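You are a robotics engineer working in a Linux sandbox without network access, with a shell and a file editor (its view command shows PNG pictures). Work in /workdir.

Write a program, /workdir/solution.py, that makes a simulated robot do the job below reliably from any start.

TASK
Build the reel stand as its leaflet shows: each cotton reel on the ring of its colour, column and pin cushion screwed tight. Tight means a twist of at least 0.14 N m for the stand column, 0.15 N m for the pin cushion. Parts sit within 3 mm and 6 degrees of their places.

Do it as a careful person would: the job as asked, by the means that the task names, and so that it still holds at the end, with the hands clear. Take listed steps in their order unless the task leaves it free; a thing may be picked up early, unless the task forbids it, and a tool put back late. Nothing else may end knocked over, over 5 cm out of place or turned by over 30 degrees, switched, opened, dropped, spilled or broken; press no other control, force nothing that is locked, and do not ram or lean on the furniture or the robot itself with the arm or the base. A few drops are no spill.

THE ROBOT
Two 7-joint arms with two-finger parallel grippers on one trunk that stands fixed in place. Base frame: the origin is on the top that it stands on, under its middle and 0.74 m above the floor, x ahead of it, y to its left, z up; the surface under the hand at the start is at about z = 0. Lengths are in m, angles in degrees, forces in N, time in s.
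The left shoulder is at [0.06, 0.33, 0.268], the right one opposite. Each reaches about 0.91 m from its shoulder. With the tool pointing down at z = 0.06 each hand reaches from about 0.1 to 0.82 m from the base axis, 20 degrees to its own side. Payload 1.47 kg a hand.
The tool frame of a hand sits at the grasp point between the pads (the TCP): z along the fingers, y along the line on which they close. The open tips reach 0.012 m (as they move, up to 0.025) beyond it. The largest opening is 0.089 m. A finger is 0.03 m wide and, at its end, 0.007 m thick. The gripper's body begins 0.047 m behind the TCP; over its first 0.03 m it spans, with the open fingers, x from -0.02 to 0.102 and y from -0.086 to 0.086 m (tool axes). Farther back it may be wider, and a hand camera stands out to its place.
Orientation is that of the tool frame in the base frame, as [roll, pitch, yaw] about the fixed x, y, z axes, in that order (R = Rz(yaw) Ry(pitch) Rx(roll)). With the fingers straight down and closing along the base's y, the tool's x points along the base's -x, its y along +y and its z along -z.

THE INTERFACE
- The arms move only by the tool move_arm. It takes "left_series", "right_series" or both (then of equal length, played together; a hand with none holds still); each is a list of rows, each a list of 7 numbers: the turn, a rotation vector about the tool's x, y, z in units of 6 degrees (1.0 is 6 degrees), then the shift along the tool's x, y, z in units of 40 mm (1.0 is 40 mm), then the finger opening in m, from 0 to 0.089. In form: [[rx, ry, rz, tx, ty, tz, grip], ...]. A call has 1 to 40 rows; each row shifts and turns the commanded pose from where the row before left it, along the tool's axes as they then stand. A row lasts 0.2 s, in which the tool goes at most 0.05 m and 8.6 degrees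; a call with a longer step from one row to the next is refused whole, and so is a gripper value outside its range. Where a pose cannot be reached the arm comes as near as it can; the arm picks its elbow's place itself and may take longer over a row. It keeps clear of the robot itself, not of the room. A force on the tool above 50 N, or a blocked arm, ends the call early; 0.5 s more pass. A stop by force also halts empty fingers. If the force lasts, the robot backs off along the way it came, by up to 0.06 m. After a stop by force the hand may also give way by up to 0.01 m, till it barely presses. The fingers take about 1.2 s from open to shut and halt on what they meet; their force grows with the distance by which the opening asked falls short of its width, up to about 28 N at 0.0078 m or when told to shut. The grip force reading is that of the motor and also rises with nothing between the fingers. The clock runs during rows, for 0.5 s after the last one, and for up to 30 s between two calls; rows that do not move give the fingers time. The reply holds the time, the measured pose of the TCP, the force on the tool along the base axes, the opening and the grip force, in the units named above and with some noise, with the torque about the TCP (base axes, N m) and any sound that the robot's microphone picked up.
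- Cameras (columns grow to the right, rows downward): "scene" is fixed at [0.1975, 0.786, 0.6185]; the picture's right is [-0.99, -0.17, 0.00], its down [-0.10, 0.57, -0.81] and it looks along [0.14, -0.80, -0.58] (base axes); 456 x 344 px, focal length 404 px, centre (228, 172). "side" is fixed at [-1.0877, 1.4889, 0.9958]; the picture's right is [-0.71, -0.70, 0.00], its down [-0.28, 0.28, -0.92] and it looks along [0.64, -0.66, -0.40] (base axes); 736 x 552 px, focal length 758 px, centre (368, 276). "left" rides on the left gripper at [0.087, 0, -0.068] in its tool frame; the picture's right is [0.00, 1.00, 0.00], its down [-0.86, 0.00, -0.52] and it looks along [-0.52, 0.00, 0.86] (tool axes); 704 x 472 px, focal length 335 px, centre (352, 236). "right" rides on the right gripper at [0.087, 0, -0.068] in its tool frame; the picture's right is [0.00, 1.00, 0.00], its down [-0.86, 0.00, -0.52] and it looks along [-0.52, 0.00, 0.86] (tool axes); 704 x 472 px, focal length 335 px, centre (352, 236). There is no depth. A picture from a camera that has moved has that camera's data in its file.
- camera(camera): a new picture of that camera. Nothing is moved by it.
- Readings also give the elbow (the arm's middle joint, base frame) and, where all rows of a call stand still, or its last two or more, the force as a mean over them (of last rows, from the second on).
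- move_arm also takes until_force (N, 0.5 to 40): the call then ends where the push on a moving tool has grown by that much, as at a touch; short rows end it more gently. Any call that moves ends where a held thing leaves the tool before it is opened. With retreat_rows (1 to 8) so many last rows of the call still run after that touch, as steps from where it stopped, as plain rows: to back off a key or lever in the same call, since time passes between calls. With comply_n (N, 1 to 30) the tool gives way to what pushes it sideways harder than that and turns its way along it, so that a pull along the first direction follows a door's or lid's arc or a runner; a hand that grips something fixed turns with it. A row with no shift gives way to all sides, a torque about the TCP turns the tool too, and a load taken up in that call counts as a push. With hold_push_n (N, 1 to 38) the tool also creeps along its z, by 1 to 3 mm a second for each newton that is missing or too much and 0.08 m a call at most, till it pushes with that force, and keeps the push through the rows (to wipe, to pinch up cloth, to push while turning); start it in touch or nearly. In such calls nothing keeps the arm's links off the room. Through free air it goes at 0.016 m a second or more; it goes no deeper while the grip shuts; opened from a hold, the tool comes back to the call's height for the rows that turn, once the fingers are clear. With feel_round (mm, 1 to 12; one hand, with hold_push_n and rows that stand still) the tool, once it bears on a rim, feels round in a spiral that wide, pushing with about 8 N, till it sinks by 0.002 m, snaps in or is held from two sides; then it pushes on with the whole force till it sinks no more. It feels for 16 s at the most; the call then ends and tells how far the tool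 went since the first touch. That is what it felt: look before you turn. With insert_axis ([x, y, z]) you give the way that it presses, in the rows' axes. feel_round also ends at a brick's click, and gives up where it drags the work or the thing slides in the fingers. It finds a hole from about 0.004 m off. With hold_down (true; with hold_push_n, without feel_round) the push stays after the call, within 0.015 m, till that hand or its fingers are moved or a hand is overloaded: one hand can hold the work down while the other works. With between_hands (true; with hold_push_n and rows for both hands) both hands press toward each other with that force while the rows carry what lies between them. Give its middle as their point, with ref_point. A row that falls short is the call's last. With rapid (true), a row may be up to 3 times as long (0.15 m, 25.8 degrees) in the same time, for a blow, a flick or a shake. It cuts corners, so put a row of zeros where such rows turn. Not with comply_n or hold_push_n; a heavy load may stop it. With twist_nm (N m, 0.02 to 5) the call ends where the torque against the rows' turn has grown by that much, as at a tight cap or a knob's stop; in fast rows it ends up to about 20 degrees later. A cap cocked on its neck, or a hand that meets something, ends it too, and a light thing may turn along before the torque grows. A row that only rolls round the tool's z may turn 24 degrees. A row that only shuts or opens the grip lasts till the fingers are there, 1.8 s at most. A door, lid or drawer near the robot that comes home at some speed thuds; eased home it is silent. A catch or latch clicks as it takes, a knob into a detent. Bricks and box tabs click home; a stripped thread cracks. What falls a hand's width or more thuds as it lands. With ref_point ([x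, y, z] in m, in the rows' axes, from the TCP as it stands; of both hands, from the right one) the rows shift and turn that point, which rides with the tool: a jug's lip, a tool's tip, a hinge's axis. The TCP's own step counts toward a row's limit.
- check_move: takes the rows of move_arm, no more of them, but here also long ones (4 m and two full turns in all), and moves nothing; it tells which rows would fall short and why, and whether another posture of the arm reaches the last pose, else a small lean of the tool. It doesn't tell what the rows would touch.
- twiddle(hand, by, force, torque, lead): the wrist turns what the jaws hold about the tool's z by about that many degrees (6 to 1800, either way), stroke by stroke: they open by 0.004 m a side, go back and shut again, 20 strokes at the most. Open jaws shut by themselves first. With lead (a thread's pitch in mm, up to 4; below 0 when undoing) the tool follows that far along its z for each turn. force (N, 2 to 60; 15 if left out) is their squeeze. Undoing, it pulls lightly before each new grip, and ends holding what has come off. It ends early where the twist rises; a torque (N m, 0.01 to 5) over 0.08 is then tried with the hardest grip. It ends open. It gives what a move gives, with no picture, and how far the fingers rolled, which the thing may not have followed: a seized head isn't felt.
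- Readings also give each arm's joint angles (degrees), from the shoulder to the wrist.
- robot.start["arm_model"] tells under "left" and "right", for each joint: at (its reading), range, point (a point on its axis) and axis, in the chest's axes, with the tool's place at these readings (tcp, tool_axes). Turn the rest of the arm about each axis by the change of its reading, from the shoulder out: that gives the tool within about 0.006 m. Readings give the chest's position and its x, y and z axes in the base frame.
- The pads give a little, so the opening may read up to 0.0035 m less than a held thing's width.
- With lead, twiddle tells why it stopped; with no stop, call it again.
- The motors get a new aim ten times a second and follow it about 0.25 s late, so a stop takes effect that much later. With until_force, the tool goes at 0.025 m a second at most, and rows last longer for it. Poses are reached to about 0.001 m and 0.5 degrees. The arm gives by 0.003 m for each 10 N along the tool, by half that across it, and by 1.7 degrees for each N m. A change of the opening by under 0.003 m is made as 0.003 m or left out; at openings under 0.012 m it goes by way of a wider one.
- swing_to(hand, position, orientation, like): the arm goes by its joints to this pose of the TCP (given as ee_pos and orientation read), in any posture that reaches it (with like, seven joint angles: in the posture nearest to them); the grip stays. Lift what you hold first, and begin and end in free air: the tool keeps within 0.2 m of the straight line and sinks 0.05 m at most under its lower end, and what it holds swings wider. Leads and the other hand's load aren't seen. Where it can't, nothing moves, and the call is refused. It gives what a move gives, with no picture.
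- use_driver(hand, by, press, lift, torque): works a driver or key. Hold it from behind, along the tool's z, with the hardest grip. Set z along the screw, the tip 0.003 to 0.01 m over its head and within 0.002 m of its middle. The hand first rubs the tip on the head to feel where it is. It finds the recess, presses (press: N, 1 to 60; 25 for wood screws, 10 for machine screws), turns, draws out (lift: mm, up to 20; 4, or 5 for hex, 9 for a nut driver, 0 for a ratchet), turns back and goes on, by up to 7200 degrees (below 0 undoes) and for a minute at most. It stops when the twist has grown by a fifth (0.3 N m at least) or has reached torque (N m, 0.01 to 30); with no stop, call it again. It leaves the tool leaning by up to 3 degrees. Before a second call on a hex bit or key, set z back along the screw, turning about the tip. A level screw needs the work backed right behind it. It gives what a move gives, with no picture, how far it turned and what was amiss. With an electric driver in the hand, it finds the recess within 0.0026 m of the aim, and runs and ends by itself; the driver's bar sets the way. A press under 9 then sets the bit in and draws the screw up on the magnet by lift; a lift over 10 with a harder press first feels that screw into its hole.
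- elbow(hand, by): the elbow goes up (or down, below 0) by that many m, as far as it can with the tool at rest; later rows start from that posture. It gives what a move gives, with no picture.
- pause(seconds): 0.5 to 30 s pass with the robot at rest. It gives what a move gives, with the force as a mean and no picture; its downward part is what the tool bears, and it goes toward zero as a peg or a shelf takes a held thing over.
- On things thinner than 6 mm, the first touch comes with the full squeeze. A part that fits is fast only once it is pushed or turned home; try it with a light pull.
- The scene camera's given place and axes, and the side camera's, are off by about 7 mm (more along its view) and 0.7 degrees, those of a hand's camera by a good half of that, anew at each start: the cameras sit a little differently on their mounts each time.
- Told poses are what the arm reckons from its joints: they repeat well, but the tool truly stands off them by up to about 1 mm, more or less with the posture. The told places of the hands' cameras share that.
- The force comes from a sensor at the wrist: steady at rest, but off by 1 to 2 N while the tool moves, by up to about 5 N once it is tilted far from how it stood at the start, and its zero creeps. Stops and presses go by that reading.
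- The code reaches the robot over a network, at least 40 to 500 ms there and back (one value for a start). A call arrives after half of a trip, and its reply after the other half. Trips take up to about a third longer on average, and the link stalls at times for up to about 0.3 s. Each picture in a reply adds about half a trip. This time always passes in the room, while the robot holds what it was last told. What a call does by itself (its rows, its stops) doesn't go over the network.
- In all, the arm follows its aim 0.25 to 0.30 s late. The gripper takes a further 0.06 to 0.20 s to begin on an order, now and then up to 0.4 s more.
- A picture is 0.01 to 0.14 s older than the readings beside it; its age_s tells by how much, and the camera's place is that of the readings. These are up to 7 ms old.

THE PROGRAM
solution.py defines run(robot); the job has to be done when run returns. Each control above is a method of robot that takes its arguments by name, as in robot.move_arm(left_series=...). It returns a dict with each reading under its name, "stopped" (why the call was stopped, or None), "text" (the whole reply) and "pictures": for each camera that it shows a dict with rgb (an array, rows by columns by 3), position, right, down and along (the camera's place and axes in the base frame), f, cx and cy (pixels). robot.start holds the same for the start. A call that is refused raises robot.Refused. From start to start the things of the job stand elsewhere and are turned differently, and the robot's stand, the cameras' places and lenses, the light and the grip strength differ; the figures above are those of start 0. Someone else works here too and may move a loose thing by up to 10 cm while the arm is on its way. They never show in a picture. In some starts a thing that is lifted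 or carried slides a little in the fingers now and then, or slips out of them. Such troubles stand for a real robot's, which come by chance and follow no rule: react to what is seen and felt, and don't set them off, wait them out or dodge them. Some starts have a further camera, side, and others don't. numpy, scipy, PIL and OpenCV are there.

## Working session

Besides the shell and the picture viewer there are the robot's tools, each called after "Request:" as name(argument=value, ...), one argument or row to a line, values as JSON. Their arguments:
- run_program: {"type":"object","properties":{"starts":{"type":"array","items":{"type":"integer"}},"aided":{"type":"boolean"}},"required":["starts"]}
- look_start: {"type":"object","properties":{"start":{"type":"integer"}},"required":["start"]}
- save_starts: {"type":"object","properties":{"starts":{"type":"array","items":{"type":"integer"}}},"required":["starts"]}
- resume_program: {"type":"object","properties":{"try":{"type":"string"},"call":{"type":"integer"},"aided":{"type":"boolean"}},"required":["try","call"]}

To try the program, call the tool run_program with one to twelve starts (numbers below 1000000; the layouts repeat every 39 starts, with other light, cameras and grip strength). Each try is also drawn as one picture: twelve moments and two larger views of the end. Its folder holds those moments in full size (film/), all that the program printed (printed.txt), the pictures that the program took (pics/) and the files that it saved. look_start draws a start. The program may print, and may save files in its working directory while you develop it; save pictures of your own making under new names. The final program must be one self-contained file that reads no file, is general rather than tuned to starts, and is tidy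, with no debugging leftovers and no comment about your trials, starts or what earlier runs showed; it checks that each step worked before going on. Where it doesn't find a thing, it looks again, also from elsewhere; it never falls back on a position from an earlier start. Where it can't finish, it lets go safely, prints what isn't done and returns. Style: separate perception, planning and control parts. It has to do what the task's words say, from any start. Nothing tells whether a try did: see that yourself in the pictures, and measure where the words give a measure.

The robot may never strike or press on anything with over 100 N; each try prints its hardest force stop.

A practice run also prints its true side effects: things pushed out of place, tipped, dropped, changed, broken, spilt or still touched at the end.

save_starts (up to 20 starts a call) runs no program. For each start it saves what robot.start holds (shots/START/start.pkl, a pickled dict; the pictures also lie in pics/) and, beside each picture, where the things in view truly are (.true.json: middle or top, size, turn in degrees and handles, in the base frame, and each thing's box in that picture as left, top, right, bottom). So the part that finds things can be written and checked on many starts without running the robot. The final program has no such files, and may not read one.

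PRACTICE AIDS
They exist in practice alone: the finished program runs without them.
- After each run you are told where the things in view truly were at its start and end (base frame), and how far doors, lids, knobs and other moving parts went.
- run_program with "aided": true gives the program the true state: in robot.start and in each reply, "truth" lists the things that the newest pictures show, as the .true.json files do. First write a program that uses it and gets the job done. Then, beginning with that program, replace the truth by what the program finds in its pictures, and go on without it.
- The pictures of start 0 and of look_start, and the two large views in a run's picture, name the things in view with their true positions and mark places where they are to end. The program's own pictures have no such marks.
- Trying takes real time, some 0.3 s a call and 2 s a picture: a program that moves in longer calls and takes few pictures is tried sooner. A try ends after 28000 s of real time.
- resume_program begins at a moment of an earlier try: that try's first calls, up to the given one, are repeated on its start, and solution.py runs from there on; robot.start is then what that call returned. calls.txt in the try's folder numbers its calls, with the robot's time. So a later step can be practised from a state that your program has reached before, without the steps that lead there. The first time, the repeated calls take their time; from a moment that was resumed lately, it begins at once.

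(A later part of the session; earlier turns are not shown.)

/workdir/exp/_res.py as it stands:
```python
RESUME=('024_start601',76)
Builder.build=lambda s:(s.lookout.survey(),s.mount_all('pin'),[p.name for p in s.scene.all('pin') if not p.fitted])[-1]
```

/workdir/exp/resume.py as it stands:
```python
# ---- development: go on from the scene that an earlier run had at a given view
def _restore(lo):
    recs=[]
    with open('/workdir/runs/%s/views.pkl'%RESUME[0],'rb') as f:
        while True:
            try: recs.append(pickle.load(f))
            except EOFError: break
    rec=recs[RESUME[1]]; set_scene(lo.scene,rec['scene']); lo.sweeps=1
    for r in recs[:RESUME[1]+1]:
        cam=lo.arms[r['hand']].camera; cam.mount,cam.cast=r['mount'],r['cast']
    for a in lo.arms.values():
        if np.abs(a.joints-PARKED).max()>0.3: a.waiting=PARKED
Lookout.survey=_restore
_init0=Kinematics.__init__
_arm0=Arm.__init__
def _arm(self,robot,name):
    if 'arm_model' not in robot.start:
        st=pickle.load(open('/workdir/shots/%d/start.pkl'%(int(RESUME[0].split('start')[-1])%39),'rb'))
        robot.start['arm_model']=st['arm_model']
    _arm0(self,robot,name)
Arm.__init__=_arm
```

```bash
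cd /workdir && ls && wc -l src/*.py && cat build.sh res.sh
```

```text
O006.pkl
S.pkl
__pycache__
a.txt
a_edit.py
b.txt
build.sh
cal0.py
cases
col1.py
col2.py
data.py
dbg_way.py
dev0.py
dry.py
dry2.py
dry3.py
dryA.txt
dryB.txt
ed.py
exp
hue0.pkl
hue1.pkl
inhand0.pkl
inhand1.pkl
lib.py
m1.py
m2.py
m3.py
m4.py
m_scene.png
pics
rep.py
res.sh
runs
shots
slides.pkl
solution.py
src
src_bak_ctx4
src_ctx7
src_ctx8
src_ctx9
src_ok016
src_ok017
src_ok018
src_ok019
src_ok022
stA.txt
stB.txt
start0
stress.py
t_19.py
t_36.py
t_37.py
t_blk.py
t_case.py
t_cases.py
t_crop.py
t_dish.py
t_find.py
t_fix.py
t_flip.py
t_hold.py
t_hue.py
t_inhand.py
t_inhand2.py
t_kin.py
t_lodge.py
t_near.py
t_p.py
t_pinfp.py
t_pins.py
t_push.py
t_reels.py
t_slide.py
t_survey.py
t_sw.py
t_tmp.py
t_w24.py
t_way.py
t_way2.py
tab.py
v.png
v2.png
vis.py
ways
x005.npy
x006.pkl
   103 src/a_base.py
    46 src/b0_hand.py
   296 src/b1_model.py
   148 src/c0_view.py
   191 src/c1_edges.py
   158 src/c2_find.py
   280 src/c3_parts.py
   100 src/d_kin.py
   182 src/e1_plan.py
   458 src/e2_grasp.py
   113 src/f_arm.py
   297 src/g_look.py
   241 src/h_handle.py
   112 src/i_build.py
  2725 total
#!/bin/bash
# usage: build.sh [exp file]   -> solution.py
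cd /workdir
{ first=1; for f in src/*.py; do [ $first = 1 ] || printf '\n\n'; first=0; cat $f; done; if [ -n "$1" ]; then printf '\n\n'; cat exp/common.py "$@"; fi; } > solution.py
python3 -c "import ast;ast.parse(open('solution.py').read())"
#!/bin/bash
# usage: res.sh RUN VIEW KIND [more exp files]  : resume build that mounts only one kind
echo "RESUME=('$1',$2)
Builder.build=lambda s:(s.lookout.survey(),s.mount_all('$3'),[p.name for p in s.scene.all('$3') if not p.fitted])[-1]" > exp/_res.py
shift 3
./build.sh exp/_res.py exp/log.py exp/resume.py "$@"
```

```bash
cd /workdir && cat src/a_base.py src/b0_hand.py src/b1_model.py
```

```text
"""Build the reel stand as its leaflet shows."""
from collections import deque
from contextlib import suppress
from dataclasses import dataclass, field, replace
from functools import cache
from itertools import islice

import cv2
import numpy as np
from scipy import ndimage
from scipy.sparse.csgraph import dijkstra
from scipy.spatial.transform import Rotation

# =============================================================================
# Geometry. Poses are 4 x 4 matrices; lengths in m, angles in degrees.
# =============================================================================

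MM = 0.001
EX, EY, UP = np.eye(3)
HANDS = ("left", "right")


def unit(v):
    v = np.asarray(v, float)
    return v / np.maximum(np.linalg.norm(v, axis=-1, keepdims=True), 1e-12)


def turn(axis, degrees):
    return Rotation.from_rotvec(unit(axis) * np.radians(degrees)).as_matrix()


def heading(degrees):
    return np.array([np.cos(np.radians(degrees)), np.sin(np.radians(degrees)), 0.0])


def bearing(v):
    return float(np.degrees(np.arctan2(v[1], v[0])))


def angle_between(a, b):
    return float(np.degrees(np.arccos(np.clip(unit(a) @ unit(b), -1, 1))))


def pose(position=(0, 0, 0), rotation=np.eye(3)):
    matrix = np.eye(4)
    matrix[:3, :3], matrix[:3, 3] = rotation, position
    return matrix


def inverse(matrix):
    return pose(-matrix[:3, :3].T @ matrix[:3, 3], matrix[:3, :3].T)


def carry(matrix, points):
    """The points of a frame, as seen from the frame in which its pose is given."""
    return np.asarray(points) @ matrix[:3, :3].T + matrix[:3, 3]


def shifted(matrix, offset):
    return pose(matrix[:3, 3] + offset, matrix[:3, :3])


def nudged(matrix, step):
    """The pose after a small shift and turn (radians), both in its own axes."""
    return matrix @ pose(step[:3], Rotation.from_rotvec(step[3:]).as_matrix())


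def axes_along(z_axis, x_hint=EX):
    z_axis = unit(z_axis)
    if abs(z_axis @ unit(x_hint)) > 0.99:
        x_hint = UP if abs(z_axis[2]) < 0.7 else EY
    y_axis = unit(np.cross(z_axis, x_hint))
    return np.column_stack([np.cross(y_axis, z_axis), y_axis, z_axis])


def between(first, second, share):
    rotvec = Rotation.from_matrix(first[:3, :3].T @ second[:3, :3]).as_rotvec()
    return pose(first[:3, 3] + share * (second[:3, 3] - first[:3, 3]),
                first[:3, :3] @ Rotation.from_rotvec(share * rotvec).as_matrix())


def separation(first, second):
    """Distance and angle between two poses."""
    angle = Rotation.from_matrix(first[:3, :3].T @ second[:3, :3]).magnitude()
    return float(np.linalg.norm(first[:3, 3] - second[:3, 3])), float(np.degrees(angle))


def grid(*axes):
    return np.stack(np.meshgrid(*axes, indexing="ij"), -1).reshape(-1, len(axes))


def ray_hits_box(start, ends, low, high):
    run = ends - start
    run = np.where(np.abs(run) < 1e-9, 1e-9, run)
    first, second = (low - start) / run, (high - start) / run
    enters, leaves = np.minimum(first, second).max(-1), np.maximum(first, second).min(-1)
    return (enters < leaves) & (enters < 1) & (leaves > 0)


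def rod_distance(points, start, end, radius):
    start, along = np.asarray(start), np.subtract(end, start)
    share = np.clip((points - start) @ along / (along @ along), 0, 1)
    return np.linalg.norm(points - start - share[..., None] * along, axis=-1) - radius
# =============================================================================
# The hand, in its tool frame
# =============================================================================

WIDE_OPEN = 0.089
CAMERA_MOUNT = pose([0.087, 0, -0.068], np.column_stack([
    [0, 1, 0], unit([-0.8562, 0, -0.5166]), unit([-0.5166, 0, 0.8562])]))


def fingertip_reach(opening):
    """How far the tips stand beyond the TCP; they swing on 55 mm links."""
    sideways = 0.0355 - (WIDE_OPEN - opening) / 2
    return float(np.sqrt(0.055 ** 2 - sideways ** 2) - 0.030)


def spheres(centres, radius):
    centres = np.asarray(centres, float).reshape(-1, 3)
    return np.column_stack([centres, np.full(len(centres), radius)])


PALM = MM * np.vstack([
    spheres(grid([-15, 15], [-40, -20, 0, 20, 40], [-58, -78]), 13),
    spheres(grid([-14, 14], [-28, 0, 28], [-100, -135]), 26),
    spheres([0, 0, -175], 48),
    spheres(grid([-47], [-14, 0, 14], [-92, -113]), 15),
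    spheres(grid([92], [-6, 6], [-82]), 21),
    spheres(np.linspace([45, 0, -118], [75, 0, -95], 3), 11)])


def finger_spheres(opening):
    across = np.linspace(-12, 12, 5)
    one = np.vstack([spheres(grid(across, [3.5], [-3, -8]), 3.5),
                     spheres(grid(across * 0.75, [6.5], [-17, -25, -33, -40]), 7),
                     spheres(grid([-6, 6], [11], [-48]), 10),
                     spheres(grid([0], [22], [-62]), 13),
                     spheres(grid([0], [36], [-74]), 11)]) * MM
    one[:, :3] += [0, opening / 2, fingertip_reach(opening)]
    return np.vstack([one, one * [1, -1, 1, 1]])


def finger_boxes(opening):
    """Opposite corners of the boxes that hide things from the hand's camera."""
    for low, high in (([-16, 0.3, -44], [16, 15, 1.5]), ([-16, 2, -85], [16, 50, -38])):
        corners = np.array([low, high]) * MM + [0, opening / 2, fingertip_reach(opening)]
        yield corners
        yield np.sort(corners * [1, -1, 1], axis=0)
# =============================================================================
# The things of the job. Each turned part has its origin in the middle of its
# underside, with z toward the end that is up in the finished stand.
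# =============================================================================

COLOURS = ("red", "yellow", "green", "blue", "purple")


class Shape:
    """A turned body, from its outline: (radius, height, material up to the next point) in mm."""

    CELL, BORDER = 0.25 * MM, 12 * MM

    def __init__(self, outline):
        self.outline = np.array([point[:2] for point in outline], float) * MM
        self.materials = [point[2] for point in outline]
        self.runs = np.roll(self.outline, -1, 0) - self.outline
        self.normals = unit(self.runs @ [[0, -1], [1, 0]])
        self.radius, self.height = self.outline.max(0)
        self.middle = np.array([0, 0, self.height / 2])
        self.bound = float(np.hypot(self.radius, self.height / 2))
        size = np.ceil((self.outline.max(0) + [self.BORDER, 2 * self.BORDER]) / self.CELL).astype(int)
        solid = np.zeros(size[::-1], np.uint8)
        cv2.fillPoly(solid, [np.round(16 * (self.outline + [0, self.BORDER]) / self.CELL).astype(np.int32)],
                     1, shift=4)
        self.field = self.CELL * (ndimage.distance_transform_edt(1 - solid) - ndimage.distance_transform_edt(solid)
                                  + solid)

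    def distance(self, points):
        """Signed distance of points, given in the part's frame, from its surface."""
        flat = np.stack([points[..., 2] + self.BORDER, np.hypot(points[..., 0], points[..., 1])], -1) / self.CELL
        cells = np.clip(flat, 0, np.array(self.field.shape) - 1)
        beyond = np.linalg.norm(flat - cells, axis=-1) * self.CELL
        cells = np.round(cells).astype(int)
        near = self.field[cells[..., 0], cells[..., 1]]
        return np.where(beyond > 0, np.maximum(near, 0.7 * near + beyond), near)

    def rings(self, count=12, spacing=1.0):
        """Points round every corner of the outline, and round its long stretches at the spacing."""
        around = np.array([heading(a) for a in np.linspace(0, 360, count, endpoint=False)])
        stations = np.vstack([np.linspace(corner, corner + run, int(np.linalg.norm(run) / spacing) + 1, endpoint=False)
                              for corner, run in zip(self.outline, self.runs)])
        return np.vstack([r * around + h * UP for r, h in stations if r > 0])


SHAPES = {
    "foot": Shape([(0, 0, "dark"), (76, 0, "dark"), (76, 26, "dark"), (4, 26, "yellow"), (4, 40, "yellow"),
                   (0, 40, "yellow")]),
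    "peg": Shape([(0, 0, "wood"), (5.5, 0, "wood"), (5.5, 13, "wood"), (4, 15, "wood"), (0, 15, "wood")]),
    "column": Shape([(0, 14, "hole"), (4, 14, "hole"), (4, 0, "dark"), (16.7, 0, "dark"), (16.7, 7, "dark"),
                     (13.7, 12.5, "dark"), (13.7, 77, "dark"), (14.7, 86, "dark"), (14.7, 92, "dark"), (3, 92, "yellow"),
                     (3, 107.5, "yellow"), (1.8, 109, "yellow"), (0, 109, "yellow")]),
    "pin": Shape([(0, 0, "wood"), (2.8, 0, "wood"), (4, 1.8, "wood"), (4, 70.2, "wood"), (2.8, 72, "wood"),
                  (0, 72, "wood")]),
    "reel": Shape([(4.6, 0, "wood"), (14.8, 0, "wood"), (14.8, 4.6, "thread"), (14.2, 5.6, "thread"),
                   (14.2, 38.4, "thread"), (14.8, 39.4, "wood"), (14.8, 44, "wood"), (4.6, 44, "hole")]),
    "thimble": Shape([(0, 17, "hole"), (6.5, 17, "hole"), (6.5, 0, "grey"), (9.5, 0, "grey"), (9.5, 1.5, "grey"),
                      (8.9, 3.5, "grey"), (8.3, 17.5, "grey"), (5, 22, "grey"), (0, 22, "grey")]),
    "dish": Shape([(3.3, 0, "wood"), (39.8, 0, "wood"), (39.8, 19, "wood"), (36.6, 19, "wood"), (36, 5, "wood"),
                   (3.3, 5, "hole")]),
    "cushion": Shape([(0, 12, "hole"), (3, 12, "hole"), (3, 0, "dark"), (11.5, 0, "dark"), (11.5, 20, "dark"),
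                      (23.3, 28, "dark"), (23.3, 32.5, "red"), (25.4, 39, "red"), (24.6, 45, "red"),
                      (20, 51.5, "red"), (11, 55.8, "red"), (0, 57, "red")]),
}

FOOT_TOP, COLUMN_BODY = 26 * MM, 92 * MM
RING_CIRCLE, RING_RADIUS = 54 * MM, 18.6 * MM
RING_BEARINGS = {"green": 0, "yellow": 60, "red": 120, "purple": 240, "blue": 300}
PEG_BEARING = 180
BOARD_SIZE = np.array([0.28, 0.64, 0.009])
BLOCK_SIZE = np.array([0.04, 0.20, 0.024])
LEAFLET_SIZE = np.array([0.193, 0.42, 0.265])
LEAFLET_LEAN = 0.153
LEAFLET_FACE = np.array([[0, -0.21, 0.003], [0, 0.21, 0.003], [LEAFLET_LEAN, 0.21, 0.265], [LEAFLET_LEAN, -0.21, 0.265]])
LEAFLET_NORMAL = unit([-LEAFLET_SIZE[2], 0, LEAFLET_LEAN])
BOARD_FRAME = 6 * MM
PIN_SPACING, PIN_DEPTH_IN_BLOCK = 40 * MM, 20 * MM


@dataclass(frozen=True)
class Fitting:
    """How a kind of part goes onto the stand; heights are those of its underside."""
    seat: float  # above the foot's top, when it is home
    entry: float  # above its seat, where it first meets its mate
    thread: float = 0.0  # above its seat, where its thread begins
    pitch: float = 0.0

    @property
    def way_in(self):
        """How far it can be pushed on from where it meets its mate."""
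        return self.entry - self.thread


# In the order of the leaflet.
FITTINGS = {
    "column": Fitting(0, 14 * MM, 5 * MM, 1.25 * MM),
    "pin": Fitting(-18 * MM, 18 * MM),
    "reel": Fitting(0, 54 * MM),
    "thimble": Fitting(0, 15 * MM),
    "dish": Fitting(COLUMN_BODY, 17 * MM),
    "cushion": Fitting(COLUMN_BODY + 5 * MM, 12 * MM, 6 * MM, 1.0 * MM),
}
TIGHT = 0.24  # N m; well above the 0.14 and 0.15 that are asked for


def ring_place(colour):
    """The middle of a coloured ring in the foot's frame."""
    return RING_CIRCLE * heading(RING_BEARINGS[colour]) + FOOT_TOP * UP


@dataclass(eq=False)
class Part:
    """A part; a pin's colour is that of the ring that it is meant for."""
    kind: str
    pose: np.ndarray
    colour: str = ""
    fitted: bool = False
    lost: bool = False

    @property
    def name(self):
        return f"pin for the {self.colour} ring" if self.kind == "pin" else f"{self.colour} {self.kind}".strip()

    @property
    def seat(self):
        """Its place in the foot's frame."""
        if self.kind in ("peg", "thimble"):
            return pose(RING_CIRCLE * heading(PEG_BEARING) + FOOT_TOP * UP)
        return pose((ring_place(self.colour) if self.colour else FOOT_TOP * UP) + FITTINGS[self.kind].seat * UP)

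    @property
    def shape(self):
        return SHAPES[self.kind]

    @property
    def materials(self):
        return [self.colour if name == "thread" else name for name in self.shape.materials]

    @property
    def axis(self):
        return self.pose[:3, 2]

    @property
    def middle(self):
        return carry(self.pose, self.shape.middle)

    @property
    def tilt(self):
        return angle_between(self.axis, UP)

    def at(self, height):
        return self.pose[:3, 3] + height * self.axis

    def distance(self, points):
        return self.shape.distance(carry(inverse(self.pose), points))

    def hull(self):
        return carry(self.pose, self.shape.rings(16))

    def hides(self, eye, points):
        """Which points lie behind the part for the eye."""
        ranges = np.linalg.norm(points - eye, axis=1)
        rays, offset, bound = (points - eye) / ranges[:, None], self.middle - eye, self.shape.bound
        nearest = rays @ offset
        near = (offset @ offset - nearest ** 2 < bound ** 2) & (nearest - bound < ranges)
        if near.any():
            depths = np.minimum(nearest[near, None] + np.linspace(-bound, bound, 24), ranges[near, None] - 3 * MM)
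            near[near] = self.distance(eye + depths[..., None] * rays[near, None]).min(1) < 0.5 * MM
        return near


def box_distance(points, half):
    over = np.abs(points) - half
    return np.linalg.norm(np.maximum(over, 0), axis=-1) + np.minimum(over.max(-1), 0)


@dataclass(eq=False)
class Box:
    """A box with its origin in the middle of its underside."""
    pose: np.ndarray
    size: np.ndarray

    def distance(self, points):
        return box_distance(carry(inverse(self.pose), points) - self.size * UP / 2, self.size / 2)

    def hull(self):
        return carry(self.pose, self.size * grid([-0.5, 0.5], [-0.5, 0.5], [0, 1]))

    def top_under(self, points, margin=0.0):
        """Its top's height for points over it or within the margin of that, else zero."""
        over = (np.abs(carry(inverse(self.pose), points)[..., :2]) < self.size[:2] / 2 + margin).all(-1)
        return over * (self.pose[2, 3] + self.size[2])

    def hides(self, eye, points):
        to_box = inverse(self.pose)
        return ray_hits_box(carry(to_box, eye), carry(to_box, points), self.size * [-0.5, -0.5, 0] + MM,
                            self.size * [0.5, 0.5, 1] - MM)


@dataclass(eq=False)
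class Leaflet:
    """The easel, with its origin in the middle of its front edge and x toward its back."""
    pose: np.ndarray

    def distance(self, points):
        local = carry(inverse(self.pose), points)
        return np.maximum(box_distance(local - LEAFLET_SIZE * [0.5, 0, 0.5], LEAFLET_SIZE / 2), local @ LEAFLET_NORMAL)

    def hull(self):
        return carry(self.pose, np.vstack([np.linspace(LEAFLET_FACE[0], LEAFLET_FACE[3], 9),
                                           np.linspace(LEAFLET_FACE[1], LEAFLET_FACE[2], 9),
                                           LEAFLET_FACE[:2] + LEAFLET_SIZE[0] * EX]))

    def hides(self, eye, points):
        start, ends = carry(inverse(self.pose), eye), carry(inverse(self.pose), points)
        before, behind = start @ LEAFLET_NORMAL, np.minimum(ends @ LEAFLET_NORMAL, 0)
        crossing = start + (before / (before - behind))[:, None] * (ends - start)
        return (behind < 0) & (abs(crossing[:, 1]) < LEAFLET_SIZE[1] / 2) & (crossing[:, 2] < LEAFLET_SIZE[2])


@dataclass(eq=False)
class Scene:
    """All that is known of the table."""
    board: Box = None
    block: Box = None
    leaflet: Leaflet = None
    foot: Part = None
    parts: list = field(default_factory=list)

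    def things(self, but=()):
        """All that stands on the table or the board."""
        known = [self.block, self.leaflet, self.foot] + [part for part in self.parts if not part.lost]
        return [thing for thing in known if thing and thing not in but]

    def all(self, kind):
        return [part for part in self.parts if part.kind == kind]

    def stand(self):
        """The foot and what is on it already."""
        return [self.foot] + [part for part in self.parts if part.fitted]

    def seat(self, part, raised=0.0):
        return self.foot.pose @ shifted(part.seat, raised * UP)

    def move_foot(self, place):
        self.foot.pose = place
        for part in self.stand()[1:]:
            part.pose = self.seat(part)

    def move_block(self, block):
        for pin in filter(self.stored, self.parts):
            pin.pose = block.pose @ inverse(self.block.pose) @ pin.pose
        self.block = block

    def pin_places(self):
        """Where pins stand in their block."""
        return [self.block.pose @ pose([0, k * PIN_SPACING, BLOCK_SIZE[2] - PIN_DEPTH_IN_BLOCK]) for k in range(-2, 3)]

    def frame(self):
        """The four strips of the board's wooden frame."""
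        length, width, height = BOARD_SIZE
        return [Box(self.board.pose @ pose(side * (BOARD_SIZE - BOARD_FRAME) / 2 * across), np.array(size))
                for across, size in ((EX, (BOARD_FRAME, width, height)), (EY, (length, BOARD_FRAME, height)))
                for side in (-1, 1)]

    def stored(self, part):
        """Whether the part is a pin that stands in the block."""
        return part.kind == "pin" and not part.lost and part.tilt < 12 and self.block.distance(part.at(5 * MM)) < 0

    def loose(self):
        """The parts that lie about."""
        return [part for part in self.parts if not (part.fitted or part.lost or self.stored(part))]

    def on_mate(self, part):
        """Whether the part has gone some way onto its mate."""
        offset = carry(inverse(self.seat(part)), part.at(0))
        return np.hypot(*offset[:2]) < 3.5 * MM and offset[2] < FITTINGS[part.kind].entry - 3 * MM and part.tilt < 8

    def inside_board(self, points):
        """How far the points lie inside the board's edge, seen from above."""
        return -box_distance(carry(inverse(self.board.pose), points)[..., :2], BOARD_SIZE[:2] / 2)

    def likelihood(self, points):
        """Parts are mostly on the board or close by."""
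        return np.clip(1.3 + 2.5 * self.inside_board(points), 0.5, 1)

    def levelled(self, place):
        """The foot's pose if it lies flat there."""
        return pose([*place[:2, 3], BOARD_SIZE[2] * (self.inside_board(place[:3, 3]) > 0)], axes_along(UP, place[:3, 0]))

    def floor(self, points, margin=0.0):
        """Height of the table, board, block or foot under the points; the board counts as wider by the margin."""
        top = self.foot.at(FOOT_TOP)
        on_foot = ((points[..., :2] - top[:2]) ** 2).sum(-1) < (self.foot.shape.radius - 2 * MM) ** 2
        return np.maximum.reduce([on_foot * top[2], self.board.top_under(points, margin),
                                  self.block.top_under(points, -1.5 * MM)])
```

```bash
cd /workdir && cat src/e1_plan.py
```

```text
# =============================================================================
# Planning: free space, postures and ways
# =============================================================================

ARMS_APART = 0.037  # the robot does not let its arms come nearer to each other


def post_distance(points, x, y, radius, top):
    over = np.stack([np.hypot(points[..., 0] - x, points[..., 1] - y) - radius, points[..., 2] - top], -1)
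    return np.linalg.norm(np.maximum(over, 0), axis=-1) + np.minimum(over.max(-1), 0)


def mast_distance(points):
    return np.minimum.reduce([
        post_distance(points, -0.01, 0, 0.049, 0.05), post_distance(points, -0.01, 0, 0.036, 0.09),
        box_distance(points - [-0.03, 0, 0.095], np.array([0.092, 0.03, 0.013])),
        rod_distance(points, [-0.005, 0, 0.1], [-0.18, 0, 0.83], 0.02)])


def pedestal_distance(points, shoulder):
    return np.minimum.reduce([post_distance(points, shoulder[0], shoulder[1], 0.065, 0.012),
                              post_distance(points, shoulder[0], shoulder[1], 0.052, shoulder[2] + 0.05)])


def placed(poses, balls):
    """Spheres of a frame at each of its poses: (poses, spheres, 4)."""
    centres = np.einsum("nab,sb->nsa", poses[:, :3, :3], balls[:, :3]) + poses[:, None, :3, 3]
    return np.concatenate([centres, np.broadcast_to(balls[:, 3:], centres.shape[:2] + (1,))], -1)


def sphere_gap(balls, others):
    gaps = np.linalg.norm(balls[:, :, None, :3] - others[:, :3], axis=-1) - balls[:, :, None, 3] - others[:, 3]
    return gaps.min((1, 2))


class Space:
    """Tells how far a hand, its load and its arm stay from everything else."""

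    def __init__(self, scene, arms):
        self.scene, self.arms = scene, arms

    def room_gap(self, balls, ignore=(), floor=True):
        centres, radii = balls[..., :3], balls[..., 3]
        gap = (centres[..., 2] - radii).min(1) + (0 if floor else 1)
        low, high = centres.min((0, 1)), centres.max((0, 1))
        for thing in self.scene.things(but=ignore) + ([self.scene.board] if floor and self.scene.board else []):
            if isinstance(thing, Part):
                apart = np.linalg.norm(thing.middle - np.clip(thing.middle, low, high))
                if apart > thing.shape.bound + radii.max() + 0.04:
                    continue
            gap = np.minimum(gap, (thing.distance(centres) - radii).min(1))
        return gap

    def stand_gap(self, balls):
        centres = balls[..., :3]
        nearest = np.minimum.reduce([mast_distance(centres)] + [
            pedestal_distance(centres, arm.kinematics.shoulder) for arm in self.arms.values()])
        return (nearest - balls[..., 3]).min(1)

    def robot_hulls(self, arm):
        """Convex bodies round what the arm's camera may see of the robot, but for its own hand."""
        other = self.other(arm)
        hulls = [np.vstack([each.kinematics.shoulder * [1, 1, k] + 0.068 * spokes(1, 0.5) for k in (0, 1.2)])
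                 for each in self.arms.values()]
        hulls += [np.vstack([[-0.01, 0, z] + 0.052 * spokes(1, 0.5) for z in (0, 0.1)]),
                  grid([-0.125, 0.065], [-0.032, 0.032], [0.08, 0.11]),
                  carry(other.pose, grid([-0.06, 0.115], [-0.06, 0.06], [-0.2, -0.047])),
                  carry(other.pose, grid([-0.02, 0.02], [-0.08, 0.08], [-0.05, 0.025]))]
        return hulls

    def other(self, arm):
        return next(each for each in self.arms.values() if each is not arm)

    def hand_gap(self, tools, opening, ignore=(), floor=True):
        """Clearance of the hand at each tool pose; without floor, the fingers may come close to that."""
        tools = np.asarray(tools).reshape(-1, 4, 4)
        fingers, palm = placed(tools, finger_spheres(opening)), placed(tools, PALM + [0, 0, 0, 2 * MM])
        return np.minimum.reduce([self.room_gap(fingers, ignore, floor), self.room_gap(palm, ignore),
                                  self.stand_gap(np.hstack([fingers, palm])) - 8 * MM])

    def arm_gap(self, arm, joints):
        """Clearance of the arm from the room, and of arm and hand from the robot, its other arm waiting."""
        body, links = arm.kinematics.body(joints), arm.kinematics.link_of
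        palm = placed(arm.kinematics.tools(joints), PALM)
        fingers = placed(arm.kinematics.tools(joints), finger_spheres(WIDE_OPEN)[::4])
        other = self.other(arm)
        other_hand = np.vstack([PALM, finger_spheres(WIDE_OPEN)[::4]])
        others = np.vstack([other.kinematics.body(other.waiting)[0],
                            placed(other.kinematics.tools(other.waiting), other_hand)[0]])
        folded = np.linalg.norm(palm[:, :, None, :3] - body[:, None, links <= 1, :3], axis=-1) \
            - palm[:, :, None, 3] - body[:, None, links <= 1, 3]
        return np.minimum.reduce([
            self.room_gap(body[:, links >= 2]), self.stand_gap(body[:, links >= 4]),
            (mast_distance(body[..., :3]) - body[..., 3]).min(1),
            sphere_gap(np.hstack([body, palm]), others) - ARMS_APART, folded.min((1, 2)),
            (pedestal_distance(fingers[..., :3], other.kinematics.shoulder) - fingers[..., 3]).min(1) - ARMS_APART])

    def postures(self, arm, tools, start=None):
        """The best chain of postures through the tool poses, with its cost; None if there is none."""
        kinematics = arm.kinematics
        joints = kinematics.seeds(tools[0]) if start is None else start[None]
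        cost, chain = np.zeros(len(joints)), []
        for tool in tools:
            before, (joints, reached) = joints, kinematics.solve(tool, joints)
            if chain:
                reached &= np.abs(joints - before).max(1) < 1.6
            gap = self.arm_gap(arm, joints)
            reached &= (gap > 8 * MM) & ~kinematics.flipped(joints)
            if not reached.any():
                return None
            chain = [link[reached] for link in chain + [joints]]
            joints = chain[-1]
            cramped = (np.maximum(0, 0.04 - gap[reached]) / 0.025) ** 2
            cost = np.maximum(cost[reached], kinematics.awkwardness(joints) + cramped)
        cost = cost + 0.04 * np.abs(chain[0] - arm.joints).max(1)
        best = cost.argmin()
        return [link[best] for link in chain], float(cost[best])

    def sweep_gap(self, arm, start, end):
        """Least clearance on a swing, less the margin that the uncertain middle of a swing needs."""
        span = np.abs(end - start).max()
        share = np.linspace(0, 1, int(span / 0.06) + 3)
        joints = start + share[:, None] * (end - start)
        tools = arm.kinematics.tools(joints)
        balls = np.vstack([finger_spheres(arm.opening), PALM] + ([arm.load_spheres()] if arm.load else []))
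        balls = placed(tools, balls)
        gaps = np.array([self.room_gap(balls, [arm.load]), self.stand_gap(balls), self.arm_gap(arm, joints) + 15 * MM])
        margin = np.minimum(25 * MM, 0.06 * span * np.minimum(share, 1 - share))
        cramped_start = np.minimum(0, gaps[:, :1] - 6 * MM) * np.clip(2 - 2.5 * share, 0, 1)
        return float((gaps - margin - cramped_start).min())

    def legs(self, arm, start, end):
        """The postures that cut a swing into legs on which the tool keeps near a straight line, as the robot demands."""
        points = arm.kinematics.tools(np.linspace(start, end, 33))[:, :3, 3]
        strays = np.linalg.norm(points - np.linspace(points[0], points[-1], 33), axis=1).max()
        if strays < 0.17 and points[:, 2].min() > min(points[0, 2], points[-1, 2]) - 0.04:
            return [end]
        return self.legs(arm, start, (start + end) / 2) + self.legs(arm, (start + end) / 2, end)

    def _raised(self, arm, joints):
        """Free postures above the given one, with the tool turned the same."""
        kinematics = arm.kinematics
        tool = kinematics.tools(joints)[0]
        offsets = [0.05 * UP, 0.12 * UP, 0.22 * UP] + [rise * UP + out * side for side in (EX, EY, -EX, -EY)
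                                                       for rise, out in ((0.04, 0.05), (0.14, 0.11))]
        targets = np.array([shifted(tool, offset) for offset in offsets])
        raised, reached = kinematics.solve(targets, np.tile(joints, (len(targets), 1)))
        return list(raised[reached & (self.arm_gap(arm, raised) > 0) & (self.hand_gap(targets, arm.opening, [arm.load]) > 0)])

    def way(self, arm, goal, barred=()):
        """Postures to swing through to the goal, the goal included; None if no free way is found.

        A load is kept low. barred lists pairs of postures between which the arm will not swing."""
        def free_legs(first, second):
            legs = self.legs(arm, first, second)
            refused = any(np.abs(np.subtract(pair, [first, legs[0]])).max() < 0.05 for pair in barred)
            return legs if not refused and self.sweep_gap(arm, first, second) > 0 else []

        start = arm.joints
        if len(free_legs(start, goal)) == 1:
            return [goal]
        nodes = [start, goal] + self._raised(arm, start) + self._raised(arm, goal) + list(arm.trail)
        for share in (0.5, 0.33, 0.67):
            middle = start + share * (goal - start)
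            for bend, elbow, wrist in ((-0.2, 2.0, 1.4), (-0.5, 2.1, 1.6)):
                nodes.append(np.array([middle[0], bend, middle[2] / 2, elbow, middle[4] / 2, wrist, middle[6]]))
        length, checked = np.abs(np.array(nodes)[:, None] - np.array(nodes)).max(-1) + 0.6, {}
        if arm.load:
            length += 4 * arm.kinematics.tools(nodes)[:, 2, 3]
        while True:
            distances, parents = dijkstra(length, indices=0, return_predecessors=True)
            if not np.isfinite(distances[1]):
                return None
            path = [1]
            while path[0] != 0:
                path.insert(0, parents[path[0]])
            swings = list(zip(path, path[1:]))
            first, second = next((swing for swing in swings if swing not in checked), (0, 0))
            if first == second:
                return [posture for swing in swings for posture in checked[swing]]
            legs = checked[first, second] = free_legs(nodes[first], nodes[second])
            length[first, second] += 5 * (len(legs) - 1) if legs else np.inf
```

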